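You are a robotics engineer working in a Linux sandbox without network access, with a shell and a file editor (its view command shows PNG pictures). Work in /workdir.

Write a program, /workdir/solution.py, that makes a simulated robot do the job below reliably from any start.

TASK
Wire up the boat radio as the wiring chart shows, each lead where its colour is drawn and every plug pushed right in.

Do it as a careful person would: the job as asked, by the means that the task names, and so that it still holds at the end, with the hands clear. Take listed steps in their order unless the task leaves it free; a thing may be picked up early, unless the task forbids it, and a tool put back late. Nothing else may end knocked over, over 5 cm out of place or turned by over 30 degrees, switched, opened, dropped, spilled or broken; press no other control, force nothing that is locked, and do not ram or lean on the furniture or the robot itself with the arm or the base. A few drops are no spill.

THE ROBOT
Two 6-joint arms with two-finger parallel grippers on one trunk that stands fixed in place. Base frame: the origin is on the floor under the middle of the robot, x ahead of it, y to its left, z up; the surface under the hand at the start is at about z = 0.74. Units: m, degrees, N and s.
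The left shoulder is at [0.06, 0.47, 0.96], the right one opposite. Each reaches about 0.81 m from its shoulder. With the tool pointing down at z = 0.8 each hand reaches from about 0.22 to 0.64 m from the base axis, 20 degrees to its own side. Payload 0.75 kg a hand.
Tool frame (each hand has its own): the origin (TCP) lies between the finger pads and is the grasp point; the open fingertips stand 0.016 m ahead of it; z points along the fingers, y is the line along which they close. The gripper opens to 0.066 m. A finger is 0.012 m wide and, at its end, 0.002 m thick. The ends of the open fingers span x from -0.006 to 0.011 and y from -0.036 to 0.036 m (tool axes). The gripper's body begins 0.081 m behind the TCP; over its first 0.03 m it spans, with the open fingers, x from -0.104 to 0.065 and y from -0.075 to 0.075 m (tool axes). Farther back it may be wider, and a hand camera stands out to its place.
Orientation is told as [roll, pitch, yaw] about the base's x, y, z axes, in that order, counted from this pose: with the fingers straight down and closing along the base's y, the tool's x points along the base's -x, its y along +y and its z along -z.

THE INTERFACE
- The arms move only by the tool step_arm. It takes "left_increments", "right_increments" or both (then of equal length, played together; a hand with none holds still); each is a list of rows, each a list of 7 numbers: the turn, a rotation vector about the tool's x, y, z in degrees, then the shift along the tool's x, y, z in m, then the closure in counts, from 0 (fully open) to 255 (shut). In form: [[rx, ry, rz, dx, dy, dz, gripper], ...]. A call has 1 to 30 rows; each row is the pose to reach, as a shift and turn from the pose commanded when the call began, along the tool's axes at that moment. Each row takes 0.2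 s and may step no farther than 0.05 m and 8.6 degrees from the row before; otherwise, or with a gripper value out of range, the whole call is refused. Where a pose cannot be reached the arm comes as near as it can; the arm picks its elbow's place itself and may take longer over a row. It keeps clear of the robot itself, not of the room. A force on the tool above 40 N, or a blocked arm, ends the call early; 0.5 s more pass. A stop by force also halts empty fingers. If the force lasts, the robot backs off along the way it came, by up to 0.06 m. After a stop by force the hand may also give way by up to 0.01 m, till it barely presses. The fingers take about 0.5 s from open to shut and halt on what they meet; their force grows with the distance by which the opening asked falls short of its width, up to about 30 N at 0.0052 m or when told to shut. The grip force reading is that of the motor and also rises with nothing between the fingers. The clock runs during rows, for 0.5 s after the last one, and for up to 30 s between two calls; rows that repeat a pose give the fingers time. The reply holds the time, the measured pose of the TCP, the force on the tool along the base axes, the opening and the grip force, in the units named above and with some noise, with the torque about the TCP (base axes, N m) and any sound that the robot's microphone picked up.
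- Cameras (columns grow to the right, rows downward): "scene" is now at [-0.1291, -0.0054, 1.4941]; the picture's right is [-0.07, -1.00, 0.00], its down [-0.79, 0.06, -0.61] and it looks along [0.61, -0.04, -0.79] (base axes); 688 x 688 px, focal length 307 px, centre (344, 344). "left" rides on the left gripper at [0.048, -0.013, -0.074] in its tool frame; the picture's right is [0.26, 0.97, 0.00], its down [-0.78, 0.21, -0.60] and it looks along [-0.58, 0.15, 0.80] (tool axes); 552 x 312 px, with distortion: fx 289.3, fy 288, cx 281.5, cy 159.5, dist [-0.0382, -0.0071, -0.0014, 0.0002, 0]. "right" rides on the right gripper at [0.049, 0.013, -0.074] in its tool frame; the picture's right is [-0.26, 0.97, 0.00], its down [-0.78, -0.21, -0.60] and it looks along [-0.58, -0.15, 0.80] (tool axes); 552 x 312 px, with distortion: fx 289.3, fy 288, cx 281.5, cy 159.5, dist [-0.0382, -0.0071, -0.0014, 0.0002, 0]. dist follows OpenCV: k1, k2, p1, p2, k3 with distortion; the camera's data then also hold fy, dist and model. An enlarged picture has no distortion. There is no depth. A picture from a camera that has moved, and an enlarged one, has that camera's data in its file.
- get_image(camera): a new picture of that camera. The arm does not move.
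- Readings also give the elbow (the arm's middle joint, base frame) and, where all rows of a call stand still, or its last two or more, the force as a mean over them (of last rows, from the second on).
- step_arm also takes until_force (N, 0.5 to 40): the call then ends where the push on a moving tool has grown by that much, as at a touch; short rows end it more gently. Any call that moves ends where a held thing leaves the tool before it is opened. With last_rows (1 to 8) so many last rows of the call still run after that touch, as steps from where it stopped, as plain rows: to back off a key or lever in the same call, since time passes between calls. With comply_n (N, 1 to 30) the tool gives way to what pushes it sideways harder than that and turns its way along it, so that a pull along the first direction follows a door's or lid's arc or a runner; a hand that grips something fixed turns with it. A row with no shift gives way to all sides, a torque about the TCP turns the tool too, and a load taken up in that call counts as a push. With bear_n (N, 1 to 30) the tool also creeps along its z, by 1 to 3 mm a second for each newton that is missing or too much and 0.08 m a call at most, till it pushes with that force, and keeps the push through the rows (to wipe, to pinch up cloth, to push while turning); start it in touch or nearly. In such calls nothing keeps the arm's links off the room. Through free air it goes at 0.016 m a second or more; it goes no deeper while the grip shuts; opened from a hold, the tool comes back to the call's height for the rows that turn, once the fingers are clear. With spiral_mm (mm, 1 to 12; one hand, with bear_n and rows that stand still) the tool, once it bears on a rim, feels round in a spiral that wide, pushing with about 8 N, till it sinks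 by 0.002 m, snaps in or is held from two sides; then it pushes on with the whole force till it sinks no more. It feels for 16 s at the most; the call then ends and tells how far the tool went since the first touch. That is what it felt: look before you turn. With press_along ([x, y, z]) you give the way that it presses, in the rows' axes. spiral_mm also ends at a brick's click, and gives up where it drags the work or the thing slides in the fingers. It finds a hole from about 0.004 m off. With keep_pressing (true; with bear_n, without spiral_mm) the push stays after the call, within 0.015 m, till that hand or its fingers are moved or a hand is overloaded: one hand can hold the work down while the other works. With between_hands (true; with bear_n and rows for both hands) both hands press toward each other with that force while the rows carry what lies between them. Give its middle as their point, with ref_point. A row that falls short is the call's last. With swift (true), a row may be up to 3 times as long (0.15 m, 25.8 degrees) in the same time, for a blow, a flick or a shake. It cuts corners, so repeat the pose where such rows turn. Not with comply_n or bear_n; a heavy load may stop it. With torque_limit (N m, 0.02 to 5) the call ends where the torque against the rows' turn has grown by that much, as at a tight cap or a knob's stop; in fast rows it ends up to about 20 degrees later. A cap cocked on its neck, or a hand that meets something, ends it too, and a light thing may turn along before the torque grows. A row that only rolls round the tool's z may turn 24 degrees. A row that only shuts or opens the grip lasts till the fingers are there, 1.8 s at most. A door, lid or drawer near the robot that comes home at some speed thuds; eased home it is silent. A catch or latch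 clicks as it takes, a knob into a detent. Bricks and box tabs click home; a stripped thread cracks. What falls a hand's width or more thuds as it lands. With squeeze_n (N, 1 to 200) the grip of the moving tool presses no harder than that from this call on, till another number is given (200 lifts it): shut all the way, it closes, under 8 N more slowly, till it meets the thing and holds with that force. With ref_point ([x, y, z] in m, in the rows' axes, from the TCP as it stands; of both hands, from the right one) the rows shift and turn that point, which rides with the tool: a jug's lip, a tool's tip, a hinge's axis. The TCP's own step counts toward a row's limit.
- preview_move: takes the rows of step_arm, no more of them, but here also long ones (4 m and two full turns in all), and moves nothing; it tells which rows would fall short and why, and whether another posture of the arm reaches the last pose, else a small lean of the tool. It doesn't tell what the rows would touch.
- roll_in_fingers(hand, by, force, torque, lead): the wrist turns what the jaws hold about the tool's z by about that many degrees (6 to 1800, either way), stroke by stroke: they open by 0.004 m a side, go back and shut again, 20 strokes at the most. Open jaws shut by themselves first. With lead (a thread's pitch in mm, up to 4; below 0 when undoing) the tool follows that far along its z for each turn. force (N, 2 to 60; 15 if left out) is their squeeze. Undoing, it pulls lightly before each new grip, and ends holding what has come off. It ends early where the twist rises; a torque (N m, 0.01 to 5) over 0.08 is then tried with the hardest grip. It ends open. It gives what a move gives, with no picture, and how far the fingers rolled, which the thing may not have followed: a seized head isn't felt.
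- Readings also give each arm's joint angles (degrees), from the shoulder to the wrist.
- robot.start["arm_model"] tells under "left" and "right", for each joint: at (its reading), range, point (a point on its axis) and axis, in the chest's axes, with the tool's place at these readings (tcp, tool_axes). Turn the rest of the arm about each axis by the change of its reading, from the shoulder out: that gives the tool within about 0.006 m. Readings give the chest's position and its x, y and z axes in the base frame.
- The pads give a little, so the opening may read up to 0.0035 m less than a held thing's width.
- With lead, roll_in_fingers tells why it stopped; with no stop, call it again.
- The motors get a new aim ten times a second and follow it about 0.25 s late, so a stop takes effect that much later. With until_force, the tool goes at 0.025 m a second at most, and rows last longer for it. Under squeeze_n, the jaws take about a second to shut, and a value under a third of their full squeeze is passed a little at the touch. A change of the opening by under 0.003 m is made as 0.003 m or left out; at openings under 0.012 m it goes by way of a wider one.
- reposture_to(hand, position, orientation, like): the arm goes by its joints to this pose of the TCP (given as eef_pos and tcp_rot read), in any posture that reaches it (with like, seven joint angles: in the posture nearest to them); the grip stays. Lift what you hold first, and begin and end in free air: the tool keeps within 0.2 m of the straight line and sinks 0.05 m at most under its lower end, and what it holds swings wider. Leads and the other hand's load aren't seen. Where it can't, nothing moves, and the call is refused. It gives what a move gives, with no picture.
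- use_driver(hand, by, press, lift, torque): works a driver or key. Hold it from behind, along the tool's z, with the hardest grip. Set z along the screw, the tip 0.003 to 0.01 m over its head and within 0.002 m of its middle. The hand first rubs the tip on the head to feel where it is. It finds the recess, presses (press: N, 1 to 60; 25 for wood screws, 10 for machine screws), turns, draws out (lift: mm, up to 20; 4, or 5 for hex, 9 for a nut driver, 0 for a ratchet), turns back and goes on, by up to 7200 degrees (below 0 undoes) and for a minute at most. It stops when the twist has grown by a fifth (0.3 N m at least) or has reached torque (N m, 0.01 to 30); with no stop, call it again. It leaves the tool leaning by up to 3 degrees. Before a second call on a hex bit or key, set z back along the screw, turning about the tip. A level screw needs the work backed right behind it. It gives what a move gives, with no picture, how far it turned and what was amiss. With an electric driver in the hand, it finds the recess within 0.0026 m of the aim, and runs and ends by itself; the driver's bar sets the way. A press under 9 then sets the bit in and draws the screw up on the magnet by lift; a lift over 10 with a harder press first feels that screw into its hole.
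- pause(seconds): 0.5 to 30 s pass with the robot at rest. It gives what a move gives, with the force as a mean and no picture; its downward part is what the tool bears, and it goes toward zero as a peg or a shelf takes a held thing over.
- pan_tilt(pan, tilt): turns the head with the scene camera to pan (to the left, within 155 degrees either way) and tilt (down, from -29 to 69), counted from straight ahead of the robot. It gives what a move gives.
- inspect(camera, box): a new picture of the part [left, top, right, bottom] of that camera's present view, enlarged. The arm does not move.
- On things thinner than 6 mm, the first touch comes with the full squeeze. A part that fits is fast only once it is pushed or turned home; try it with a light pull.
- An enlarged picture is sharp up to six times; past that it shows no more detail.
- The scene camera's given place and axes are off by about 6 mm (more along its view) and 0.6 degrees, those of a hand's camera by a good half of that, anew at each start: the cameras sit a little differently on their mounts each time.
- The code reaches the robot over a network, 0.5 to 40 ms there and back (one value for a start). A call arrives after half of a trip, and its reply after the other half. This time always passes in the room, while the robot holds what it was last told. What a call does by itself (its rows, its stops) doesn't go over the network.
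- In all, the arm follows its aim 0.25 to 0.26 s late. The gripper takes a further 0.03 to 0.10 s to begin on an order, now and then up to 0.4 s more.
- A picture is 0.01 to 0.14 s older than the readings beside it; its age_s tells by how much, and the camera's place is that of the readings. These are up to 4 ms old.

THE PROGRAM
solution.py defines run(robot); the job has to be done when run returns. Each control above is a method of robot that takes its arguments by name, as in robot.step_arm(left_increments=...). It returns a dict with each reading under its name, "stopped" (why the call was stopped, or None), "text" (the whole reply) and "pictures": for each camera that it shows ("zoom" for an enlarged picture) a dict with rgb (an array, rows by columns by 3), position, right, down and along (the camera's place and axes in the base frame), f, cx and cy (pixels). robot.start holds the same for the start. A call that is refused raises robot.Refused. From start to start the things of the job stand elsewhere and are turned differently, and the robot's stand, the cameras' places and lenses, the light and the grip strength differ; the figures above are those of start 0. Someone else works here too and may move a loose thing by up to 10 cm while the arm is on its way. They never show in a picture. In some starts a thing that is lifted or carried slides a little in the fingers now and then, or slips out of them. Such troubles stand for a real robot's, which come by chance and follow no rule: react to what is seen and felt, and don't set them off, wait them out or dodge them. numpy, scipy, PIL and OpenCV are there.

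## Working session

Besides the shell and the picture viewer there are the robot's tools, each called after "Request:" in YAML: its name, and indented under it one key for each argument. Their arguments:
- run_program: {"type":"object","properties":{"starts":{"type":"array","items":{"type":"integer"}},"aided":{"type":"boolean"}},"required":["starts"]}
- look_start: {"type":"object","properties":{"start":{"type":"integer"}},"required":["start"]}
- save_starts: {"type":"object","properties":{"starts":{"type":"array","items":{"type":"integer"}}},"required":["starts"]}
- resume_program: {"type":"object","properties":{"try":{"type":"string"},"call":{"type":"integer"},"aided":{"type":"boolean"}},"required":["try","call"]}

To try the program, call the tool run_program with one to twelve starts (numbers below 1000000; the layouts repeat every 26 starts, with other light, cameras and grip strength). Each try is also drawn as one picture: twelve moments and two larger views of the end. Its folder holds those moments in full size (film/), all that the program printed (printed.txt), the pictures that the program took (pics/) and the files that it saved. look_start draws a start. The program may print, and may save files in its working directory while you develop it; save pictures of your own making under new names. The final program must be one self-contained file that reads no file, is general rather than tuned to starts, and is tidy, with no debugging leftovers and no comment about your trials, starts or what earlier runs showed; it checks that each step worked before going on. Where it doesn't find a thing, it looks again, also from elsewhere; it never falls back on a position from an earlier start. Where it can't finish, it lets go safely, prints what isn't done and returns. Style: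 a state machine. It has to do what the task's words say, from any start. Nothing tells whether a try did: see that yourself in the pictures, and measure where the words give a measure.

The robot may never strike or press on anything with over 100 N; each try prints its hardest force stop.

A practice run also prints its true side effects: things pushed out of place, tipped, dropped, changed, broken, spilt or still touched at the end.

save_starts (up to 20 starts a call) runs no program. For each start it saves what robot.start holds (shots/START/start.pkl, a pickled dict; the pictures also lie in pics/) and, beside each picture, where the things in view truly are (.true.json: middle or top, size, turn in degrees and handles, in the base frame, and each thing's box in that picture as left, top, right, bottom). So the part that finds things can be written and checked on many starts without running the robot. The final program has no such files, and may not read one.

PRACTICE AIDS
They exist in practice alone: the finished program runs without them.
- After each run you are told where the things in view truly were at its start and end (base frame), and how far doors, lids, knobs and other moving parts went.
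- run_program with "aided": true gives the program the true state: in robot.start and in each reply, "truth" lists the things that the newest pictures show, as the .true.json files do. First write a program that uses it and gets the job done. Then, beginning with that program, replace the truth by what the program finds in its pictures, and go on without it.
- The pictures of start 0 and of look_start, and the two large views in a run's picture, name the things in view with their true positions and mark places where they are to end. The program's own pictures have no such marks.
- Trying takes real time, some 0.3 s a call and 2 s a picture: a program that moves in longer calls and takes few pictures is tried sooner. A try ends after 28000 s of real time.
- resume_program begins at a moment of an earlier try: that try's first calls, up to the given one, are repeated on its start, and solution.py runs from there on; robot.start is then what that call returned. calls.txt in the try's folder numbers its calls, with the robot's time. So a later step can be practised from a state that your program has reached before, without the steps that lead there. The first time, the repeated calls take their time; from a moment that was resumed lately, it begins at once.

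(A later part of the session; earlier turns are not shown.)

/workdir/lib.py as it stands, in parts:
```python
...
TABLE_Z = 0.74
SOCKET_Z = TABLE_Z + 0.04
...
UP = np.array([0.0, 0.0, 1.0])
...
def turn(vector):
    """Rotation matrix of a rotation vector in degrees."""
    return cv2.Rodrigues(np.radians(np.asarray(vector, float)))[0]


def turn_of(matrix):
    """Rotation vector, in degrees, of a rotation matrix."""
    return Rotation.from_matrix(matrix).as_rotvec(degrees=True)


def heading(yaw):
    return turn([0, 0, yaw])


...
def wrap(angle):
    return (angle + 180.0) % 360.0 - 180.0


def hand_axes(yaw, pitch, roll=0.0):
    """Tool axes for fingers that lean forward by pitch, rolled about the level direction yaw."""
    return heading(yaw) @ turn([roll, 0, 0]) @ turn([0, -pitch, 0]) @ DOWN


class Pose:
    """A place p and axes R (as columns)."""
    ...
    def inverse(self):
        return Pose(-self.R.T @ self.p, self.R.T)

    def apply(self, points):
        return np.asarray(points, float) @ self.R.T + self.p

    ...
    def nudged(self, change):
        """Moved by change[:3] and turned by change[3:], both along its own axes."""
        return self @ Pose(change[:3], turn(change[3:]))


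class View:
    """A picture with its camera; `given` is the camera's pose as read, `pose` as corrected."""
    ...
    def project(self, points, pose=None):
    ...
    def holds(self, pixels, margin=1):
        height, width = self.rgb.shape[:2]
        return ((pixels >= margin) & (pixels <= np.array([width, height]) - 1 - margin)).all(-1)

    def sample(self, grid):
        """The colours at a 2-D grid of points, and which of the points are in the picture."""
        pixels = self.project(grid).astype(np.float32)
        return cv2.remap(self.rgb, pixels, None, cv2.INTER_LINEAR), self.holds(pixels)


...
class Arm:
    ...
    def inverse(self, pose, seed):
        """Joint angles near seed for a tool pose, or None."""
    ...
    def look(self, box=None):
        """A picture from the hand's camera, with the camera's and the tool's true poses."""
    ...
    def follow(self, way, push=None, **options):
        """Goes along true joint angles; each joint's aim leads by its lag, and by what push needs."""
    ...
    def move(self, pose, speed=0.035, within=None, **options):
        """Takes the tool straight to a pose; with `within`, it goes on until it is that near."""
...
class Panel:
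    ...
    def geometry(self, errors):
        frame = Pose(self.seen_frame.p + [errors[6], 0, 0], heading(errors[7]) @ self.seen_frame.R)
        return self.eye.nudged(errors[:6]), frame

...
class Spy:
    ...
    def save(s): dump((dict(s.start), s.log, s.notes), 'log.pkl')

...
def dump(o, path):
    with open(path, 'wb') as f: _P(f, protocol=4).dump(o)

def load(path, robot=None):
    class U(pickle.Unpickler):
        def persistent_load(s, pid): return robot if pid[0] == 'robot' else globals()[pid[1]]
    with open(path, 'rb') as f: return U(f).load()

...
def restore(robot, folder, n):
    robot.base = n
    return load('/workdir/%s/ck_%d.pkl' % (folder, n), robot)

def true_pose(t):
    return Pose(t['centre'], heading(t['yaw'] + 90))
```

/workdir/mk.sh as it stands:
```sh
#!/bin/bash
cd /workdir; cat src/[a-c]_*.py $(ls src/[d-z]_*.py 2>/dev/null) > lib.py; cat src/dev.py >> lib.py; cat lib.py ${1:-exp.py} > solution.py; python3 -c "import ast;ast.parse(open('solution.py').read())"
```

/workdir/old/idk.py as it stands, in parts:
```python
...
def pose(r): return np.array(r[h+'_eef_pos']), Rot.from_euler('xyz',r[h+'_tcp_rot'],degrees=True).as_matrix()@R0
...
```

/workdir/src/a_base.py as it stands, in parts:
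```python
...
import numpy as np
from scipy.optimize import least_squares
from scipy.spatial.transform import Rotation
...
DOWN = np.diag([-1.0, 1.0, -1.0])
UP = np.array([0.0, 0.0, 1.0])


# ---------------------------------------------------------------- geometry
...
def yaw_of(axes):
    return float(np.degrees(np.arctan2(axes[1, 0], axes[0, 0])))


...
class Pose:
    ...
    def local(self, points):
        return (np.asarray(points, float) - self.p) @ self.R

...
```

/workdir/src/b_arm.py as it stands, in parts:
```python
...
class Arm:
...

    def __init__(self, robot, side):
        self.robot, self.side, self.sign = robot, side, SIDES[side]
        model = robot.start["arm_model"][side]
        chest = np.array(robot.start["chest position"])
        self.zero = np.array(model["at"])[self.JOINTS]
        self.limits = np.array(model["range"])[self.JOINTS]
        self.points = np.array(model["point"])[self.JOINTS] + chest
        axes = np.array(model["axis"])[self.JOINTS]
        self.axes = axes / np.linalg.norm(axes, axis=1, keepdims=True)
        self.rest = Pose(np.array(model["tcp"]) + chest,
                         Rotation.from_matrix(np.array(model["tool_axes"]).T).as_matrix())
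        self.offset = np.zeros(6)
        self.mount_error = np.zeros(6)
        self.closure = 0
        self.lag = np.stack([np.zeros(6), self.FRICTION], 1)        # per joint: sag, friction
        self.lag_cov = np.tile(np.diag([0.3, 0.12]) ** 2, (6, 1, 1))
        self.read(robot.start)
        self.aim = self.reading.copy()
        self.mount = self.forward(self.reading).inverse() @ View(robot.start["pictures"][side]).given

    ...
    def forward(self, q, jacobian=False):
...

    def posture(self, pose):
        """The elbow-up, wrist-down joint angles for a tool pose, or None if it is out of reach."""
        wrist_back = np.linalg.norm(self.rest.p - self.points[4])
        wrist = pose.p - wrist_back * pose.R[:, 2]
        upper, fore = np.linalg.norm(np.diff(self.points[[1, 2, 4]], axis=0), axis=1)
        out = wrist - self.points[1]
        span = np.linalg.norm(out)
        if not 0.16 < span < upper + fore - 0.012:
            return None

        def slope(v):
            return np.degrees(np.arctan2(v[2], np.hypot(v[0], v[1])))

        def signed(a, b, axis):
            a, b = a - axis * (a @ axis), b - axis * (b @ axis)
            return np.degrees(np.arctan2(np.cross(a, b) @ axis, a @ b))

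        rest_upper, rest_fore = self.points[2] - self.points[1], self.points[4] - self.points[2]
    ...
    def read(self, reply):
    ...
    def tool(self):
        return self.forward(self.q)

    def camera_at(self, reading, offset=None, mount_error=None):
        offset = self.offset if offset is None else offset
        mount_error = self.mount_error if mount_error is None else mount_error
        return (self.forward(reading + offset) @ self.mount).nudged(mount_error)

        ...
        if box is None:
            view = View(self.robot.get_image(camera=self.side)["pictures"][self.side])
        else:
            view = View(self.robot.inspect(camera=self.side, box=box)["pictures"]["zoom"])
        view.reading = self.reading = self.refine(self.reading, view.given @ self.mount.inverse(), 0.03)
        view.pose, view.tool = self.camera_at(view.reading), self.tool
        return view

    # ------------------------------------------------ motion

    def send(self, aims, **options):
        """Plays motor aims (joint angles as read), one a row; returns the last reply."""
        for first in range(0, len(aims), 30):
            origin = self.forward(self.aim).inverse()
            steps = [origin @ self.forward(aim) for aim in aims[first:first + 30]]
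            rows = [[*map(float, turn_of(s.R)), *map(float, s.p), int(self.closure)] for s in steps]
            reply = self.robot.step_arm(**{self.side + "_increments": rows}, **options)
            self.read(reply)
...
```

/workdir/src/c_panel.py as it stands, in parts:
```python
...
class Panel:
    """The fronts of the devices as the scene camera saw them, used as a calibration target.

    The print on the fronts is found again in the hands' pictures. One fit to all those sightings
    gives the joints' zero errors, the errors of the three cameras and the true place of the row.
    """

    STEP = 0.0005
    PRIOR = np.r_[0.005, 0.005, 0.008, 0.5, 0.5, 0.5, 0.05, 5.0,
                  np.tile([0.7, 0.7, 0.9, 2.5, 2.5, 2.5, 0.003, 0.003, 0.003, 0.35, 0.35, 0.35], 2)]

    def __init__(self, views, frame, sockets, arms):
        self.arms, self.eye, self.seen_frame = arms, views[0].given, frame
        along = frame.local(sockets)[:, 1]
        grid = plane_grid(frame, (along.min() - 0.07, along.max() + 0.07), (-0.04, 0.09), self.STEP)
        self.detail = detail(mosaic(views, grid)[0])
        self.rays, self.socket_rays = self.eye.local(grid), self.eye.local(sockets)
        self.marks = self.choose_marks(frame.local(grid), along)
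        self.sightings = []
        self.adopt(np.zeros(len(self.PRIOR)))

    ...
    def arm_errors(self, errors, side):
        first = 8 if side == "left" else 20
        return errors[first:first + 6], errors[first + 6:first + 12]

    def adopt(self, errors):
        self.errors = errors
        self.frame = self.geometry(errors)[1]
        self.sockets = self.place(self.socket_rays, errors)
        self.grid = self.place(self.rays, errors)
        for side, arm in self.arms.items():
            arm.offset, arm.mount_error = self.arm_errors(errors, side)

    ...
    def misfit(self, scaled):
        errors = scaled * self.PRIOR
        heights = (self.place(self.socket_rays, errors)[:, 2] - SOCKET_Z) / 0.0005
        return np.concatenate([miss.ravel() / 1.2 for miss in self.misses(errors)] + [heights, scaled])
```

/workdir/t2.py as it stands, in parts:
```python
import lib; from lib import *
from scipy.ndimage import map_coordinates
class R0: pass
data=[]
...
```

Request:
resume_program:
  try: "runs/012_start2"
  call: 78

```text
start 2: the program ran to its end; ended at 247 s after 92 calls; force stops 0; side effects: rs red lead b is still touched; picture: runs/015_start2/film.png
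truly, at the start (base frame, m): yellow radio lead middle [0.296, -0.089, 0.745]; yellow radio plug middle [0.367, 0.011, 0.748], turned -62.0 degrees; yellow radio plug middle [0.411, -0.075, 0.748], turned -57.0 degrees; red radio lead middle [0.282, 0.094, 0.743]; red radio plug middle [0.365, 0.181, 0.748], turned -67.0 degrees; red radio plug middle [0.401, 0.092, 0.748], turned -67.0 degrees; green radio lead middle [0.32, 0.238, 0.743]; green radio plug middle [0.416, 0.281, 0.748], turned -78.0 degrees; green radio plug middle [0.436, 0.187, 0.748], turned -78.0 degrees; white radio lead middle [0.261, -0.348, 0.743]; white radio plug middle [0.374, -0.309, 0.748], turned -94.0 degrees; white radio plug middle [0.367, -0.404, 0.748], turned -94.0 degrees; blue radio lead middle [0.34, -0.184, 0.744]; blue radio plug middle [0.464, -0.167, 0.748], turned -101.0 degrees; blue radio plug middle [0.428, -0.253, 0.748], turned -102.0 degrees
truly, at the end (base frame, m): yellow radio lead middle [0.296, -0.089, 0.745]; yellow radio plug middle [0.367, 0.011, 0.748], turned -62.0 degrees; yellow radio plug middle [0.411, -0.075, 0.748], turned -57.0 degrees; red radio lead middle [0.338, 0.096, 0.754]; red radio plug middle [0.364, 0.181, 0.748], turned -68.0 degrees; red radio plug middle [0.48, 0.12, 0.78], turned -89.0 degrees; green radio lead middle [0.32, 0.238, 0.743]; green radio plug middle [0.416, 0.281, 0.748], turned -78.0 degrees; green radio plug middle [0.436, 0.187, 0.748], turned -78.0 degrees; white radio lead middle [0.261, -0.348, 0.743]; white radio plug middle [0.374, -0.309, 0.748], turned -94.0 degrees; white radio plug middle [0.367, -0.404, 0.748], turned -94.0 degrees; blue radio lead middle [0.34, -0.184, 0.744]; blue radio plug middle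 [0.464, -0.167, 0.748], turned -101.0 degrees; blue radio plug middle [0.428, -0.253, 0.748], turned -102.0 degrees; wiring chart middle [0.769, -0.028, 0.948], turned -110.0 degrees
(0.0, 0.0) [-2.6  0.1 -0.2] [ 0.1  0.4 -0.8] [ 2.  -0.1 -0.5] [ 3.7 -0.1 -0.5]
(1.0, 0.0) [-3.6  2.4 -0.3] [0.5 1.6 0.9] [ 2.4 -0.1 -0.3] [ 2.8 -0.1 -0. ]
(-1.0, 0.0) [-2.7 -0.7 -0.5] [ 1.  -0.1  0.2] [ 1.9 -0.2  0.2] [ 4.7 -0.2  0.1]
(0.0, 1.0) [-2.2 -0.1  2. ] [ 0.1 -0.1  1.5] [ 1.9 -0.1  0.7] [ 4.  -0.1  0.6]
(0.0, -1.0) [-2.1  0.3 -1.6] [ 0.5  0.1 -1.5] [ 1.4 -0.5 -1.1] [ 3.8 -0.2 -0.7]
(2.0, 0.0) [-2.6  2.9  0.6] [0.3 2.4 1. ] [ 1.1 -0.  -0.4] [ 2.4 -0.1 -0.4]
(-2.0, 0.0) [-2.2 -2.4  0.5] [ 0.6 -0.3 -0.5] [ 2.6 -0.4 -0.4] [ 4.2 -0.  -0.7]
(0.0, 2.0) [-1.6 -0.3  2.6] [0.4 0.3 2.5] [ 2.3 -0.1  1.5] [ 4.1 -0.   1.3]
(0.0, -2.0) [-1.3 -1.1 -1.8] [ 0.1  1.  -2.1] [ 0.3 -1.7 -4.4] [ 0.4 -2.  -4. ]
(3.0, 0.0) [-1.8  3.2  0.1] [0.4 2.8 1. ] [ 1.8 -0.2  1.3] [2.8 0.  1.1]
(-3.0, 0.0) [-2.1 -2.8 -0.8] [ 0.3 -3.2 -0.3] [ 0.3 -4.5 -1.6] [ 0.8 -5.1 -1. ]
(0.0, 3.0) [-2.3 -0.1  3. ] [ 0.6 -0.2  3.1] [ 2.8 -0.2  2.6] [ 2.9 -0.4  2.5]
(0.0, -3.0) [-1.8  0.8 -2.8] [-0.7  0.9 -3.9] [ 0.6 -0.4 -4.5] [ 0.8 -1.7 -5. ]
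```

```bash
cd /workdir; cat > src/d_plug.py <<'E'


# ---------------------------------------------------------------- a plug in a picture

PLUG_HALF = np.array([0.015, 0.008, 0.008])
PLUG_ROUNDING = 0.0025
PIN_LENGTH = 0.010
PIN_TIP = PLUG_HALF[0] + PIN_LENGTH


def hoop(x, radius):
    angle = np.linspace(0, 2 * np.pi, 24, endpoint=False)
    return np.stack([np.full(24, x), radius * np.cos(angle), radius * np.sin(angle)], 1)


def rounded_box(half, rounding):
    height = np.linspace(-1, 1, 240)
    angle = np.arange(240) * np.pi * (3 - np.sqrt(5))
    ball = np.stack([np.sqrt(1 - height ** 2) * np.cos(angle), np.sqrt(1 - height ** 2) * np.sin(angle), height], 1)
    return ball * rounding + np.sign(ball) * (half - rounding)


BODY = rounded_box(PLUG_HALF, PLUG_ROUNDING)
SLEEVE = np.vstack([hoop(-PLUG_HALF[0], 0.005), hoop(-0.027, 0.003)])


def outline(view, plug):
    """Points of the plug (in its own frame) that lie on its outline, with their outward normals."""
    parts = [(shape, view.project(plug.apply(shape)).astype(np.float32)) for shape in (BODY, SLEEVE)]
    points, normals = [], []
    for (shape, pixels), (_, other), count in zip(parts, parts[::-1], (72, 30)):
        hull = cv2.convexHull(pixels, returnPoints=False)[:, 0]
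        hull = np.r_[hull, hull[0]]
        sides = np.diff(pixels[hull], axis=0)
        length = np.r_[0, np.cumsum(np.linalg.norm(sides, axis=1))]
        at = (np.arange(count) + 0.5) * length[-1] / count
        point = np.stack([np.interp(at, length, shape[hull, k]) for k in range(3)], 1)
        side = sides[np.searchsorted(length, at) - 1]
        cover = cv2.convexHull(other)
        free = np.array([cv2.pointPolygonTest(cover, tuple(map(float, pixel)), True) < -length[-1] / 100
                         for pixel in view.project(plug.apply(point))])
        free &= point[:, 0] > SLEEVE[:, 0].min() + 0.001
        points.append(point[free])
        normals.append((side[:, ::-1] * [1, -1] / np.linalg.norm(side, axis=1, keepdims=True))[free])
    return np.vstack(points), np.vstack(normals)


def chroma(rgb):
    """Hue and saturation as two numbers that shading does not change."""
    rgb = np.asarray(rgb, np.float32)
    share = rgb / (rgb.sum(-1, keepdims=True) + 12)
    return np.stack([(share[..., 0] - share[..., 1]) * 0.707, (share[..., 0] + share[..., 1] - 2 * share[..., 2]) * 0.408], -1)


def own_colour(view, plug):
    """The colour that the middle of the plug's body has in this picture."""
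    grid = np.stack(np.meshgrid(np.linspace(-0.010, 0.008, 9), np.linspace(-0.003, 0.003, 4), [0.005]), -1)[:, :, 0]
    return np.median(view.sample(plug.apply(grid))[0].reshape(-1, 3), axis=0)


def edge_scores(view, pixels, normals, steps, colour):
    """How much each step along each normal looks like the rim of a thing of that colour."""
    stride = steps[1] - steps[0]
    span = np.r_[steps[0] - stride * np.arange(4, 0, -1), steps, steps[-1] + stride * np.arange(1, 5)]
    places = (pixels[:, None] + normals[:, None] * span[:, None]).astype(np.float32)
    profile = cv2.remap(view.rgb, places, None, cv2.INTER_LINEAR).astype(np.float32)
    count = len(steps)
    inner, outer = (np.mean([profile[:, k:k + count] for k in ks], axis=0) for ks in ((1, 2, 3), (5, 6, 7)))
    slope = np.linalg.norm(np.sqrt(profile[:, 3:3 + count]) - np.sqrt(profile[:, 5:5 + count]), axis=-1)

    def likeness(rgb):
        apart = np.linalg.norm(chroma(rgb) - chroma(colour), axis=-1) / 0.11
        return np.clip(rgb.sum(-1) / (0.3 * colour.sum()), 0, 1) ** 2 / (1 + apart ** 4)

    score = likeness(inner) * (1.25 - likeness(outer)) * np.tanh(slope / 1.2) / 1.25
    return score * view.holds(places[:, 4:-4]), slope


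def fit_plug(view, guess, doubt, reach, shown=None):
    """The plug's pose that best fits its outline, and the share of the outline that was found.

    `doubt` is how far the guess may be off along and about the plug's axes, `reach` how far from the
    guessed outline to look, and `shown` tells which points of the plug the fingers do not hide.
    """
    doubt = np.asarray(doubt, float)
    scale = view.focal[0] / np.linalg.norm(guess.p - view.pose.p)
    stride = max(0.6, 0.0002 * scale)
    x, share = np.zeros(6), 0.0
    for search in (reach, reach, reach / 2, 0.0015, 0.001):
        plug = guess.nudged(x * doubt)
        points, normals = outline(view, plug)
        if shown is not None:
            points, normals = points[shown(points)], normals[shown(points)]
        pixels = view.project(plug.apply(points))
        count = int(max(search * scale / stride, 4))
        steps = np.arange(-count, count + 1) * stride
        score, slope = edge_scores(view, pixels, normals, steps, own_colour(view, plug))
        crest = np.zeros(score.shape, bool)
        crest[:, 1:-1] = (slope[:, 1:-1] >= slope[:, :-2]) & (slope[:, 1:-1] > slope[:, 2:])
        score = cv2.dilate(score, np.ones((1, 3))) * crest
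        best = np.clip((score * (1 - 0.3 * np.abs(steps) / steps[-1])).argmax(1), 1, len(steps) - 2)
        rows = np.arange(len(best))
        before, here, after = (slope[rows, best + k] for k in (-1, 0, 1))
        offset = steps[best] + stride * np.clip(0.5 * (before - after) / np.minimum(before - 2 * here + after, -1e-6), -1, 1)
        weight = score[rows, best] * (score[rows, best] > 0.08)
        rim = ((pixels + normals * offset[:, None]) * normals).sum(1)
        noise = max(search / 5, 0.0003) * scale

        def misses(y):
            return ((view.project(guess.nudged(y * doubt).apply(points)) * normals).sum(1) - rim) / noise

        for _ in range(4):
            miss = misses(x)
            J = np.stack([(misses(x + step) - miss) / 0.01 for step in 0.01 * np.eye(6)], 1)
            W = weight / (1 + miss ** 2)
            x = x - np.linalg.solve(J.T @ (J * W[:, None]) + np.eye(6), J.T @ (W * miss) + x)
        share = float(np.mean((weight > 0) & (np.abs(misses(x)) * noise < max(0.0004 * scale, 1.0))))
    return guess.nudged(x * doubt), share
E
./mk.sh; cat > dv.py <<'E'
import lib; from lib import *
class J: pass
lib.J=J
def draw(view,pose,size=260,half=0.04,txt='',shown=None,guess=None):
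    c=view.project(pose.p); s=view.focal[0]/np.linalg.norm(pose.p-view.pose.p)*half; k=size/(2*s)
    M=np.array([[k,0,size/2-k*c[0]],[0,k,size/2-k*c[1]]]); im=cv2.warpAffine(view.rgb[...,::-1].copy(),M,(size,size),flags=cv2.INTER_CUBIC)
    for q,col in ((guess,(0,0,0)),(pose,(255,255,0))):
        if q is None: continue
        pts,_=outline(view,q)
        if shown: pts=pts[shown(pts)]
        for p in view.project(q.apply(pts)): cv2.circle(im,tuple(np.round((M@np.r_[p,1])*16).astype(int)),14,col,-1,cv2.LINE_AA,4)
    cv2.putText(im,txt,(3,13),0,0.45,(255,255,255),3); cv2.putText(im,txt,(3,13),0,0.45,(200,0,200),1); return im
def sheet(ims,cols,path='v/m.png'):
    ims=list(ims)+[np.zeros_like(ims[0])]*(-len(ims)%cols)
    cv2.imwrite(path,np.vstack([np.hstack(ims[i:i+cols]) for i in range(0,len(ims),cols)]))
E
cat > t3.py <<'E'
from dv import *
s,log,notes=load('runs/012_start2/log.pkl')
V=notes[:7]; pl=Pose([0.401,0.092,0.748],heading(23))
def cost(par,ret=False):
    hl,r,r1,r2,lc=par
    lib.BODY=rounded_box(np.array([hl,.008,.008]),r); lib.SLEEVE=np.vstack([hoop(-hl,r1),hoop(-hl-lc,r2)])
    out=[];P=[]
    for i,v in enumerate(V):
        p,sh=fit_plug(v,G[i],[.005,.005,.005,4,4,6],0.004 if ret else 0.0015); P.append((p,sh))
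        pts,n=outline(v,p); px=v.project(p.apply(pts)); steps=np.arange(-20,21)*0.5
        sc,sl=edge_scores(v,px,n,steps,own_colour(v,p)); off=steps[(sl*(sc>0.05)).argmax(1)]/(v.focal[0]/np.linalg.norm(p.p-v.pose.p))*1000
        out.append(np.mean(np.minimum(off**2,0.1)))
    return P if ret else np.sqrt(np.mean(out))
G=[pl]*7; par=np.array([.015,.0025,.005,.003,.012]); G=[p for p,_ in cost(par,True)]
for it in range(2):
  for k,d in enumerate([.00025,.00025,.0002,.0002,.001]):
    cs=[cost(par+np.eye(5)[k]*d*j) for j in range(-4,5)]; par[k]+=d*(np.argmin(cs)-4)
  print(par*1000,min(cs))
P=cost(par,True)
for p,sh in P: print(p.p*1000,turn_of(p.R).round(1),round(sh,2))
sheet([draw(v,p,400,0.032) for v,(p,_) in zip(V,P)][:4],4)
E
python3 t3.py
```

```text
[14.75  2.5   5.    3.   10.  ] 0.24105878402840258
[15.   2.5  5.   3.  10. ] 0.2380274283982047
[398.9126  92.5314 743.1803] [ 1.  -0.3 22.9] 0.99
[403.1931  86.8338 743.7314] [ 2.4 -1.3 22.6] 0.31
[404.9524  89.6585 754.1481] [-0.3  0.  24.4] 0.09
[398.4399  95.625  742.1536] [ 4.3  1.1 23.1] 0.94
[399.5346  96.2199 741.7367] [ 2.7 -1.5 22.4] 0.75
[401.6385  98.3968 739.9158] [ 5.2 -2.3 21.7] 0.62
[404.896  101.0496 738.3198] [ 3.  -3.9 19.8] 0.78
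```

View /workdir/v/m.png

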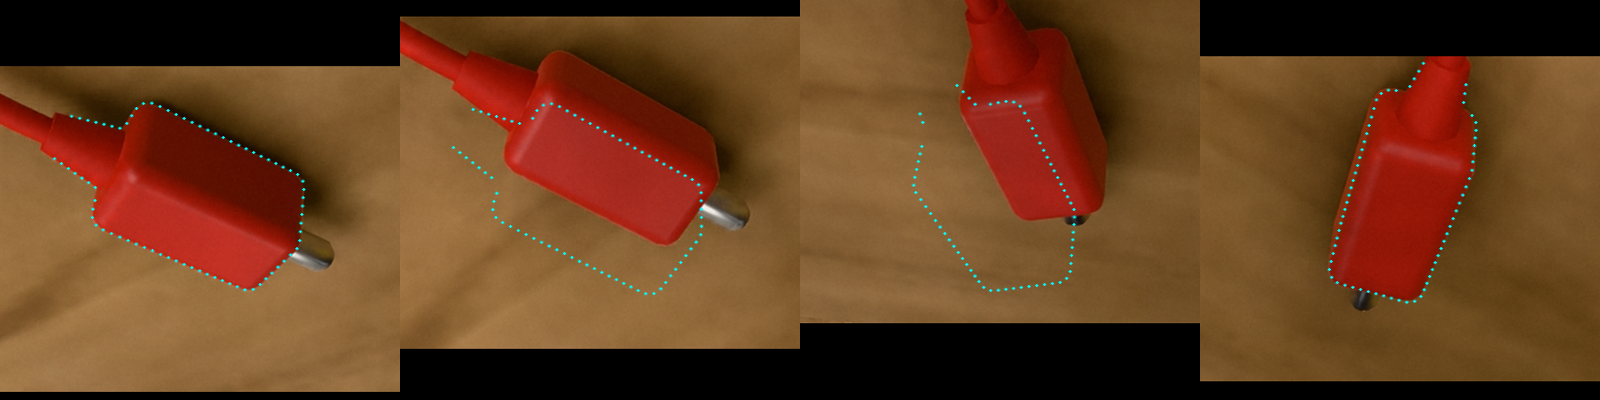

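```bash
cd /workdir; python3 - <<'E'
s=open('src/b_arm.py').read()
s=s.replace('''    def __init__(self, robot, side):
        self.robot, self.side''','''    FINGER_EDGES = np.array([[[0.0120, 0.0440, -0.003], [0.0080, 0.0352, 0.0168]],     # of an open finger
                             [[0.0090, 0.0335, 0.0163], [-0.0018, 0.0334, 0.0167]],
                             [[-0.0018, 0.0334, 0.0167], [-0.0053, 0.0340, 0.0028]]])

    def __init__(self, robot, side):
        self.robot, self.side''')
s=s.replace('''    # ------------------------------------------------ motion
''','''    def find_fingers(self, views):
        """Finds where the camera sits on the hand from the outline of the open, black fingers."""
        bright = np.zeros(views[0].rgb.shape[:2], bool)
        for view in views:
            level = cv2.GaussianBlur(view.rgb.max(-1).astype(np.float32), (0, 0), 0.7)
            bright |= level > (np.median(level[:90, 150:400]) + np.percentile(level, 20)) / 2
        parts = cv2.connectedComponents(bright.astype(np.uint8))[1]
        beyond = (parts == np.bincount(parts[:40].ravel(), minlength=2)[1:].argmax() + 1).astype(np.uint8)
        gap = cv2.distanceTransform(beyond, cv2.DIST_L2, 5) - cv2.distanceTransform(1 - beyond, cv2.DIST_L2, 5)
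        gap = cv2.GaussianBlur(gap - 0.5 * np.sign(gap), (0, 0), 0.8).astype(float)
        part = np.linspace(0.12, 0.88, 7)[:, None, None]
        points = (self.FINGER_EDGES[:, 0] * (1 - part) + self.FINGER_EDGES[:, 1] * part).reshape(-1, 3)
        points = np.vstack([points, points * [1, -1, 1]])

        def misses(x):
            pixels = views[0].project(points, self.mount.nudged(x * MOUNT_DOUBT))
            return map_coordinates(gap, pixels.T[::-1], order=1, mode="nearest")

        x = np.zeros(6)
        for softness in (4.0, 1.0):
            x = least_squares(lambda y: np.r_[misses(y), 0.5 * y], x, loss="soft_l1", f_scale=softness).x
        if np.mean(np.abs(misses(x)) < 1.0) < 0.8 or np.abs(x).max() > 5:
            return False
        self.mount_error = self.finger_error = x * MOUNT_DOUBT
        return True

    def finger_misses(self, mount_error):
        """By what angles, in radians, a camera error puts the fingertips off where they were seen."""
        tips = np.vstack([self.FINGER_EDGES[1], self.FINGER_EDGES[1] * [1, -1, 1]])
        seen, guessed = (self.mount.nudged(error).local(tips) for error in (self.finger_error, mount_error))
        return (seen[:, :2] / seen[:, 2:] - guessed[:, :2] / guessed[:, 2:]).ravel()

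    # ------------------------------------------------ motion
''')
s=s.replace("self.mount_error = np.zeros(6)\n","self.mount_error = self.finger_error = np.zeros(6)\n")
open('src/b_arm.py','w').write(s)
s=open('src/a_base.py').read()
s=s.replace("from scipy.optimize","from scipy.ndimage import map_coordinates\nfrom scipy.optimize")
s=s.replace("UP = np.array([0.0, 0.0, 1.0])\n","UP = np.array([0.0, 0.0, 1.0])\nMOUNT_DOUBT = np.array([0.0025, 0.0025, 0.005, 0.35, 0.35, 0.35])\n")
open('src/a_base.py','w').write(s)
s=open('src/c_panel.py').read()
s=s.replace("""    PRIOR = np.r_[0.005, 0.005, 0.008, 0.5, 0.5, 0.5, 0.05, 5.0,
                  np.tile([0.7, 0.7, 0.9, 2.5, 2.5, 2.5, 0.003, 0.003, 0.003, 0.35, 0.35, 0.35], 2)]""","""    PRIOR = np.r_[0.004, 0.004, 0.008, 0.5, 0.5, 0.5, 0.05, 5.0,
                  np.tile(np.r_[0.7, 0.7, 0.9, 2.5, 2.5, 2.5, MOUNT_DOUBT], 2)]""")
s=s.replace("self.adopt(np.zeros(len(self.PRIOR)))","self.adopt(np.r_[np.zeros(14), arms[\"left\"].mount_error, np.zeros(6), arms[\"right\"].mount_error])")
s=s.replace("""        return np.concatenate([miss.ravel() / 1.2 for miss in self.misses(errors)] + [heights, scaled])""","""        fingers = [arm.finger_misses(self.arm_errors(errors, side)[1]) / 0.003 for side, arm in self.arms.items()]
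        return np.concatenate([miss.ravel() / 1.2 for miss in self.misses(errors)] + fingers + [heights, scaled])""")
open('src/c_panel.py','w').write(s)
s=open('src/d_plug.py').read()
s=s.replace("hoop(-0.027, 0.003)","hoop(-0.025, 0.003)")
s=s.replace("for search in (reach, reach, reach / 2, 0.0015, 0.001):","for stage, search in enumerate((reach, max(reach / 2, 0.002), 0.002, 0.0015, 0.001)):")
s=s.replace("""        best = np.clip((score * (1 - 0.3 * np.abs(steps) / steps[-1])).argmax(1), 1, len(steps) - 2)
        rows = np.arange(len(best))
""","""        rows = np.arange(len(score))
        expected = common_shift(score, normals, 0.0008 * scale / stride) if stage == 0 else count
        near = 1 / (1 + ((np.arange(len(steps)) - np.c_[expected]) * stride / (0.002 * scale)) ** 2)
        best = np.clip((score * near).argmax(1), 1, len(steps) - 2)
""")
s=s.replace("noise = max(search / 5, 0.0003) * scale","noise = (0.0006 if stage < 2 else 0.0003) * scale")
s=s.replace("""        for _ in range(4):
            miss = misses(x)""","""        for tolerance in (reach * scale / noise if stage == 0 else 2.0, 2.0, 1.0, 1.0):
            miss = misses(x)""").replace("W = weight / (1 + miss ** 2)","W = weight / (1 + (miss / tolerance) ** 2)")
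s=s.replace('''def fit_plug(''','''def common_shift(score, normals, blur):
    """For each outline point, the step along its normal under the best shift of the whole outline."""
    count = score.shape[1] // 2
    spread = cv2.GaussianBlur(score, (0, 1), blur, sigmaY=1e-3)
    shifts = np.mgrid[-count:count + 1, -count:count + 1].reshape(2, -1).T
    shifts = shifts[np.linalg.norm(shifts, axis=1) <= count]
    steps = np.round(shifts @ normals.T).astype(int) + count
    return steps[spread[np.arange(len(score)), steps].sum(1).argmax()]


def fit_plug(''')
open('src/d_plug.py','w').write(s)
E
./mk.sh; cat > t1.py <<'E'
from dv import *
for st in (0,2,4,5):
    job=load(f'runs/011_start{st}/ck_40.pkl'); P=job.panel
    for side,a in P.arms.items():
        print(a.find_fingers([v for b,v,_,_ in P.sightings if b is a][:2]),(a.finger_error[:3]*1000).round(1),end=' ')
    fit=least_squares(P.misfit,P.errors/P.PRIOR,loss='soft_l1',f_scale=2.0,max_nfev=30); P.adopt(fit.x*P.PRIOR)
    print('\n',st,round(fit.cost,1),P.frame.p[0].round(4),round(yaw_of(P.frame.R),2),(P.frame.local(P.sockets)[[0,2,9],1]*1000).round(1),'mounts',[(a.mount_error[:3]*1000).round(1) for a in P.arms.values()])
    dump(job,f'v/job{st}.pkl')
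job=load('v/job2.pkl'); L=job.arms['left']
s,log,notes=load('runs/012_start2/log.pkl')
V=notes[:7]; pl=Pose([0.401,0.092,0.748],heading(23)); ims=[]
for v in V:
    v.pose=L.camera_at(v.reading); t=time.time()
    p,sh=fit_plug(v,pl,[.005,.005,.005,4,4,6],0.008); print((p.p*1000).round(1),turn_of(p.R).round(1),round(sh,2),round(time.time()-t,2)); ims.append(draw(v,p,300,0.032))
sheet(ims,7)
E
python3 t1.py
```

```text
True [-2.   2.7 -4.5] True [ 1.4 -2.6 -3.8] 
 0 18.5 0.5218 0.67 [ 301.4  126.1 -414.3] mounts [array([-1.6,  3. , -4. ]), array([ 1.6, -2.3, -3.3])]
True [-3.2  3.6  2.6] True [ 3.2  1.5 -1.6] 
 2 17.0 0.5164 -0.03 [ 293.7  119.2 -420.9] mounts [array([-3.3,  3.4,  2.7]), array([ 3.6,  1.7, -1.2])]
True [ 1.2  1.6 -3.3] True [-1.8  1.2  9.2] 
 4 16.3 0.518 0.23 [ 297.8  122.4 -418.2] mounts [array([ 1.8,  1.6, -2.7]), array([-1. ,  1.2,  9.3])]
True [ 1.6 -2.   1.9] True [-0.6  0.9 -0.7] 
 5 15.0 0.5206 0.37 [ 296.   121.1 -419.2] mounts [array([ 1.9, -2. ,  1.9]), array([-0. ,  0.6, -0.3])]
[399.4  90.7 746. ] [ 0.5 -0.2 22.7] 0.99 0.02
[398.5  91.8 745.7] [-0.9  0.7 22.2] 0.96 0.01
[401.1  92.4 745.7] [ 0.5 -1.1 22.7] 1.0 0.01
[400.4  94.3 745. ] [ 4.1  0.4 23.1] 0.91 0.01
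[401.   94.4 745.2] [ 2.7 -0.9 22.8] 0.76 0.01
[402.4  95.9 744. ] [ 4.7 -1.9 22.2] 0.66 0.01
[404.7  97.8 743. ] [ 2.8 -2.8 20.5] 0.69 0.01
```

```bash
cd /workdir; sed -i 's/draw(v,p,300,0.032))/draw(v,p,450,0.022))/; s/sheet(ims,7)/sheet(ims[3:],4)/' t1.py; python3 t1.py >/dev/null
```

```text
(no output)
```

View /workdir/v/m.png

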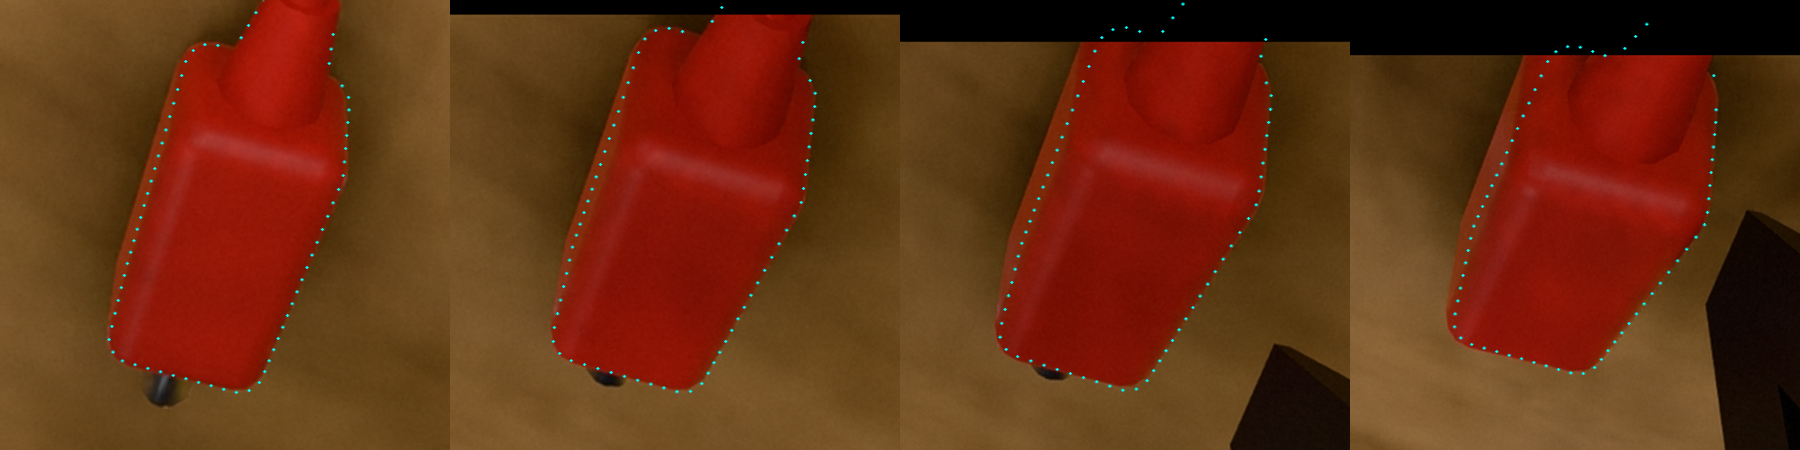

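```bash
cd /workdir; cat > src/g_plan.py <<'E'


# ---------------------------------------------------------------- where the hands can work

LEAN_CHOICES = (30, 25, 35, 20)             # of the fingers, for a plug that goes into a socket
DEVICE_TOP = TABLE_Z + 0.128
HAND_POINTS = np.array([[x, y, z] for x in (-0.104, -0.05, 0.0, 0.065) for y in np.linspace(-0.075, 0.075, 7)
                        for z in (-0.081, -0.111)]
                       + [[x, y, z] for x in (-0.002, 0.011) for y, z in
                          ((-0.02, 0.016), (0.02, 0.016), (-0.035, -0.015), (0.035, -0.015))])


def grip_on_plug(lean, backward=False):
    """The tool's pose in the plug's frame, the fingers' lowest corner just clear of the plug's underside."""
    axes = hand_axes(180 if backward else 0, lean)
    corner = axes @ [0.011, 0, 0.016]
    return Pose([-0.003 * lean / 30, 0, -0.0045 - corner[2]], axes)


def is_clear(panel, tool):
    """Whether the hand keeps off the devices, the aerial on the last of them, and the sides of the bench."""
    x, y, z = (panel.frame.local(tool.apply(HAND_POINTS)) + SOCKET_Z * UP).T
    first, last = panel.frame.local(panel.sockets[[0, -1]])[:, 1]
    in_row = (x > -0.004 - 0.012 * (z > SOCKET_Z + 0.02)) & (z < DEVICE_TOP) & (y < first + 0.06) & (y > last - 0.045)
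    at_aerial = (x > 0.02) & (np.abs(y - last) < 0.025)
    return not (in_row | at_aerial | (y > first + 0.25) | (z < TABLE_Z)).any()


def strain(arm, panel, tool):
    """How awkward a pose is for the arm; infinite if it is out of reach, too near a straight wrist or not clear."""
    q = arm.posture(tool) if is_clear(panel, tool) else None
    if q is None or q[4] < 12 or abs(q[3]) > 115:
        return np.inf
    return max(0.0, 25 - q[4]) / 8 + max(0.0, abs(q[3]) - 80) / 30 + max(0.0, q[2] * 0 + arm.stretch(tool) - 0.95) * 40
E
python3 - <<'E'
s=open('src/g_plan.py').read().replace("q[2] * 0 + ","")
open('src/g_plan.py','w').write(s)
s=open('src/b_arm.py').read()
s=s.replace('''        wrist_back = np.linalg.norm(self.rest.p - self.points[4])
        wrist = pose.p - wrist_back * pose.R[:, 2]
        upper, fore = np.linalg.norm(np.diff(self.points[[1, 2, 4]], axis=0), axis=1)
        out = wrist - self.points[1]
        span = np.linalg.norm(out)
        if not 0.16 < span < upper + fore - 0.012:
            return None
''','''        if not 0.27 < self.stretch(pose) < 0.98:
            return None
        upper, fore = self.links
        out = self.to_wrist(pose)
        span = np.linalg.norm(out)
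''')
s=s.replace('''    def posture(self, pose):''','''    def to_wrist(self, pose):
        return pose.p - np.linalg.norm(self.rest.p - self.points[4]) * pose.R[:, 2] - self.points[1]

    def stretch(self, pose):
        """The share of the arm's full length that a tool pose takes."""
        return np.linalg.norm(self.to_wrist(pose)) / self.links.sum()

    def posture(self, pose):''')
s=s.replace('''        self.offset = np.zeros(6)
''','''        self.links = np.linalg.norm(np.diff(self.points[[1, 2, 4]], axis=0), axis=1)
        self.offset = np.zeros(6)
''')
open('src/b_arm.py','w').write(s)
E
./mk.sh; cat > t4.py <<'E'
from dv import *
job=load('v/job5.pkl'); P=job.panel
for a in job.arms.values(): a.links=np.linalg.norm(np.diff(a.points[[1,2,4]],axis=0),axis=1)
for k in range(10):
  for side,a in job.arms.items():
    o=[]
    for lean in LEAN_CHOICES:
        c={r:strain(a,P,Pose(P.sockets[k],P.frame.R@turn([r,0,0]))@Pose([-0.013,0,0],np.eye(3))@grip_on_plug(lean))+abs(r)/25 for r in range(-35,36,5)}
        r=min(c,key=c.get)
        if np.isfinite(c[r]):
            q=a.posture(Pose(P.sockets[k],P.frame.R@turn([r,0,0]))@Pose([-0.013,0,0],np.eye(3))@grip_on_plug(lean)); J=a.forward(q,True)[1]
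            o.append(f'{lean}:r{r} c{c[r]:.1f} q5={q[4]:.0f} lev={abs(J[0,0]):.2f}')
    if o: print(k,side,o)
t=time.time(); n=0
for st in range(20):
    import json
    tr=json.load(open(f'shots/{st}/pics/000_scene.true.json')); tr=tr if isinstance(tr,list) else tr.get('things',tr)
    line=[]
    for t_ in tr:
        if not t_['name'].endswith('plug'): continue
        pl=true_pose(t_); s=''
        for side,a in job.arms.items():
            ok=[l for l in LEAN_CHOICES if np.isfinite(strain(a,P,pl@grip_on_plug(l)))]; n+=4
            ok2=[l for l in (0,10) if np.isfinite(strain(a,P,pl@grip_on_plug(l)))]
            s+=(side[0].upper()+str(max(ok))) if ok else side[0] if ok2 else ''
        line.append(t_['name'][0]+':'+(s or '--'))
    print(st,' '.join(line))
print((time.time()-t)/n)
E
python3 t4.py
```

```text
0 left ['30:r5 c0.3 q5=24 lev=0.18', '25:r5 c0.2 q5=28 lev=0.18', '35:r10 c0.4 q5=28 lev=0.18', '20:r0 c0.0 q5=29 lev=0.17']
1 left ['30:r0 c0.0 q5=30 lev=0.28', '25:r0 c0.0 q5=33 lev=0.28', '35:r0 c0.0 q5=27 lev=0.28', '20:r0 c0.0 q5=38 lev=0.28']
2 left ['30:r0 c0.0 q5=38 lev=0.35', '25:r0 c0.0 q5=42 lev=0.35', '35:r0 c0.0 q5=36 lev=0.35', '20:r0 c0.0 q5=47 lev=0.35']
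3 left ['30:r0 c0.0 q5=53 lev=0.44', '25:r0 c0.0 q5=58 lev=0.44', '35:r0 c0.0 q5=49 lev=0.44', '20:r-5 c0.2 q5=55 lev=0.44']
3 right ['30:r15 c0.6 q5=42 lev=0.50', '25:r15 c0.6 q5=46 lev=0.50', '35:r10 c0.4 q5=46 lev=0.50', '20:r15 c1.2 q5=52 lev=0.50']
4 left ['30:r-10 c0.4 q5=49 lev=0.49', '25:r-15 c0.6 q5=45 lev=0.49', '35:r-10 c0.4 q5=45 lev=0.49', '20:r-15 c0.9 q5=51 lev=0.49']
4 right ['30:r0 c0.0 q5=53 lev=0.45', '25:r0 c0.0 q5=58 lev=0.45', '35:r0 c0.0 q5=50 lev=0.45', '20:r5 c0.2 q5=56 lev=0.45']
5 left ['35:r-25 c1.0 q5=34 lev=0.54']
5 right ['30:r0 c0.0 q5=44 lev=0.40', '25:r0 c0.0 q5=49 lev=0.40', '35:r0 c0.0 q5=41 lev=0.40', '20:r0 c0.0 q5=54 lev=0.40']
6 right ['30:r0 c0.0 q5=37 lev=0.34', '25:r0 c0.0 q5=41 lev=0.34', '35:r0 c0.0 q5=34 lev=0.34', '20:r0 c0.0 q5=46 lev=0.34']
7 right ['30:r0 c0.0 q5=26 lev=0.25', '25:r0 c0.0 q5=30 lev=0.25', '35:r-5 c0.2 q5=29 lev=0.25', '20:r0 c0.0 q5=35 lev=0.25']
8 right ['30:r-10 c0.4 q5=26 lev=0.15', '25:r-5 c0.2 q5=25 lev=0.15', '35:r-10 c0.5 q5=24 lev=0.15', '20:r-5 c0.2 q5=31 lev=0.15']
0 y:R35 y:R35 r:L35 r:L35R35 g:L20 g:L20 w:R35 w:R30 b:R35 b:R35
1 y:L35R35 y:R35 r:L35 r:L35R35 g:L35 g:L35 w:R30 w:r b:R35 b:R35
2 y:L35R35 y:R35 r:L35 r:L35R35 g:L35 g:L35 w:R35 w:r b:R35 b:R35
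3 y:R35 y:R35 r:L35 r:L35 g:L35 g:L35 w:R35 w:R35 b:R35 b:R35
4 y:L35R35 y:R35 r:L35 r:L35R35 g:L20 g:L35 w:r w:-- b:R35 b:R20
5 y:L35 y:L35R35 r:L35 r:L35 g:L20 g:L20 w:r w:R25 b:R20 b:--
6 y:L35R35 y:R35 r:L35 r:L35R35 g:-- g:L35 w:R35 w:r b:R35 b:R25
7 y:L35R35 y:R35 r:L35 r:L35R35 g:L35 g:L35 w:r w:R30 b:R25 b:--
8 y:L35R35 y:R35 r:L35 r:L35R35 g:-- g:l w:R20 w:-- b:R20 b:r
9 y:L35 y:L35R35 r:L35R35 r:R35 g:L35 g:L35 w:R35 w:R35 b:R25 b:R20
10 y:L35R35 y:R35 r:L35 r:L35 g:L35 g:L35 w:-- w:-- b:R20 b:--
11 y:L35R35 y:R35 r:L35 r:L35R35 g:-- g:L20 w:r w:-- b:R35 b:R20
12 y:L35 y:L35R35 r:L35 r:L35R35 g:l g:L35 w:R35 w:R20 b:R35 b:R35
13 y:L35R35 y:R35 r:L35 r:L35 g:L35 g:L35 w:r w:-- b:R35 b:R35
14 y:L35R35 y:R35 r:L35 r:R35 g:-- g:L20 w:-- w:R35 b:R35 b:R20
15 y:L35 y:L35R35 r:L25 r:L35 g:l g:L35 w:r w:r b:R35 b:R35
16 y:L35R30 y:L35R35 r:L35 r:L35 g:L35 g:L20 w:r w:r b:R35 b:R35
17 y:L35R35 y:R35 r:L35 r:L35 g:L35 g:L35 w:R35 w:R25 b:R35 b:R35
18 y:L35 y:L35 r:L35 r:L35R35 g:L35 g:L35 w:R35 w:R35 b:R35 b:R35
19 y:L35 y:L35 r:L35 r:L35R35 g:L35 g:L35 w:R35 w:-- b:L35R35 b:R35
0.0004893557727336884
```

```bash
cd /workdir; cat > exp.py <<'E'
class J: pass
def run(robot):
    robot=Spy(robot)
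    try: go(robot, restore(robot,'runs/011_start5',40))
    finally: robot.save()
def go(robot,job):
    L,R=job.arms['left'],job.arms['right']; P=job.panel
    for a in (L,R): a.links=np.linalg.norm(np.diff(a.points[[1,2,4]],axis=0),axis=1)
    print(R.limits.tolist())
    def flip(q): return np.r_[q[:3],wrap(q[3]+180),-q[4],wrap(q[5]+180)]
    def goto(pose,neg):
        q=R.posture(pose)
        if q is None: print('none'); return
        if neg: q=R.inverse(pose,flip(q))
        r=R.follow(R.line(q,0.03)); print(neg,q.round(0),'got',R.q.round(0),((R.tool.p-pose.p)*1000).round(1),turn_of(pose.R.T@R.tool.R).round(1),r['stopped'],robot.t)
    for y,yaw,pit,neg in [(-0.42,0,0,0),(-0.42,-20,35,1),(-0.42,0,0,0),(-0.40,25,35,1),(-0.3,0,30,0),(-0.42,-10,30,1),(-0.44,40,35,1),(-0.35,0,5,0),(-0.44,-30,40,1),(-0.2,0,30,0)]:
        goto(Pose([0.36,y,0.81],hand_axes(yaw,pit)),neg)
    R.move(Pose([0.40,-0.12,0.86],hand_axes(0,0)))
    L.move(Pose([0.38,0.17,0.86],hand_axes(-90,45)))
    w=View(robot.get_image(camera='scene')['pictures']['scene']); u,v=w.project(R.tool.p+[0,0,0.08]); robot.notes.append((View(robot.inspect(camera='scene',box=[int(u-80),int(v-80),int(u+80),int(v+80)])['pictures']['zoom']),R.tool))
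    robot.notes.append((L.look(),R.tool))
E
./mk.sh
```

```text
(no output)
```

Request:
resume_program:
  try: "runs/011_start5"
  call: 40

```text
start 5: the program ran to its end; ended at 97 s after 15 calls; force stops 0; side effects: none; picture: runs/016_start5/film.png
truly, at the start (base frame, m): yellow radio lead middle [0.314, 0.057, 0.743]; yellow radio plug middle [0.417, 0.117, 0.748], turned -84.0 degrees; yellow radio plug middle [0.43, 0.022, 0.748], turned -83.0 degrees; red radio lead middle [0.254, 0.143, 0.744]; red radio plug middle [0.375, 0.158, 0.748], turned -106.0 degrees; red radio plug middle [0.343, 0.066, 0.748], turned -105.0 degrees; green radio lead middle [0.345, 0.351, 0.743]; green radio plug middle [0.465, 0.348, 0.748], turned -116.0 degrees; green radio plug middle [0.423, 0.261, 0.748], turned -115.0 degrees; white radio lead middle [0.277, -0.418, 0.743]; white radio plug middle [0.338, -0.315, 0.748], turned -54.0 degrees; white radio plug middle [0.395, -0.393, 0.748], turned -54.0 degrees; blue radio lead middle [0.357, -0.327, 0.743]; blue radio plug middle [0.418, -0.224, 0.748], turned -54.0 degrees; blue radio plug middle [0.474, -0.302, 0.748], turned -54.0 degrees
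truly, at the end (base frame, m): yellow radio lead middle [0.314, 0.057, 0.743]; yellow radio plug middle [0.417, 0.117, 0.748], turned -84.0 degrees; yellow radio plug middle [0.43, 0.022, 0.748], turned -83.0 degrees; red radio lead middle [0.254, 0.143, 0.744]; red radio plug middle [0.375, 0.158, 0.748], turned -106.0 degrees; red radio plug middle [0.343, 0.066, 0.748], turned -105.0 degrees; green radio lead middle [0.345, 0.351, 0.743]; green radio plug middle [0.465, 0.348, 0.748], turned -116.0 degrees; white radio lead middle [0.277, -0.418, 0.743]; white radio plug middle [0.338, -0.315, 0.748], turned -54.0 degrees; white radio plug middle [0.395, -0.393, 0.748], turned -54.0 degrees; blue radio lead middle [0.357, -0.327, 0.743]; blue radio plug middle [0.418, -0.224, 0.748], turned -54.0 degrees; blue radio plug middle [0.474, -0.302, 0.748], turned -54.0 degrees; wiring chart middle [0.769, -0.04, 0.948], turned -92.0 degrees
[[-175.0, 175.0], [-104.0, 70.0], [2.0, 178.0], [-175.0, 175.0], [-105.0, 126.0], [-175.0, 175.0]]
0 [  9.  11. 130.   0.  39.   9.] got [ 10.  11. 130.   0.  39.   9.] [0.6 2.4 0. ] [-0.3 -0.  -0.2] None 56.2
1 [ 25.   7. 150.  82. -24. -42.] got [ 25.   7. 150.  82. -24. -42.] [2.6 2.6 1.4] [-0.4 -0.2  0.5] None 59.5
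0 [  9.  11. 130.   0.  39.   9.] got [ 10.  11. 130.   0.  39.   9.] [1.4 1.4 0.9] [-0.3 -0.1  0. ] None 62.6
1 [  6.   5. 153. -42. -16.  25.] got [  7.   5. 153. -44. -16.  27.] [-0.6  3.7  0.4] [-0.8 -0.1 -0.1] None 65.6
0 [ 40.  11. 140. -73.  20. 108.] got [ 40.  11. 139. -74.  20. 109.] [ 2.4 -0.5  1.1] [ 0.1 -0.5  0.2] None 68.5
1 [ 19.   5. 150.  84. -14. -59.] got [ 19.   5. 150.  83. -13. -58.] [-0.9  2.8  0.1] [-0.6  0.1 -0.2] None 73.5
1 [-12.   8. 149. -89. -27.  43.] got [-11.   8. 149. -88. -27.  43.] [0.5 3.3 0. ] [-0.4 -0.5  0.3] None 78.5
0 [ 23.  12. 129.  -3.  35.  26.] got [ 23.  11. 130.  -3.  34.  25.] [ 0.5 -0.5  0.6] [-0.2 -0.2  0. ] None 82.0
1 [ 27.  10. 150.  82. -33. -31.] got [ 27.  10. 150.  82. -32. -32.] [0.8 1.9 0.8] [-0.3  0.2  0.3] None 85.4
0 [ 53.  19. 124. -55.  29. 100.] got [ 53.  20. 123. -56.  30. 101.] [ 3.4 -0.4  1.6] [ 0.2 -0.6 -0.2] None 89.6
```

```bash
cd /workdir; cat > t5.py <<'E'
from dv import *
s,log,notes=load('runs/016_start5/log.pkl'); job=load('v/job5.pkl'); P=job.panel
ims=[]
for i,(v,tool) in enumerate(notes):
    if i==0: v.pose=P.geometry(P.errors)[0]
    k=1 if i==0 else 2.2
    im=cv2.resize(np.clip((v.rgb[...,::-1]/255.)**0.55*255,0,255).astype(np.uint8),None,fx=k,fy=k)
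    for p,q in zip(v.project(tool.apply(HAND_POINTS)),HAND_POINTS): cv2.circle(im,tuple((p*k).astype(int)),2,(0,255,0) if q[2]==-0.081 else (0,0,255),-1)
    ims.append(im[:686])
cv2.imwrite('v/m.png',np.hstack(ims))
E
python3 t5.py
```

```text
(no output)
```

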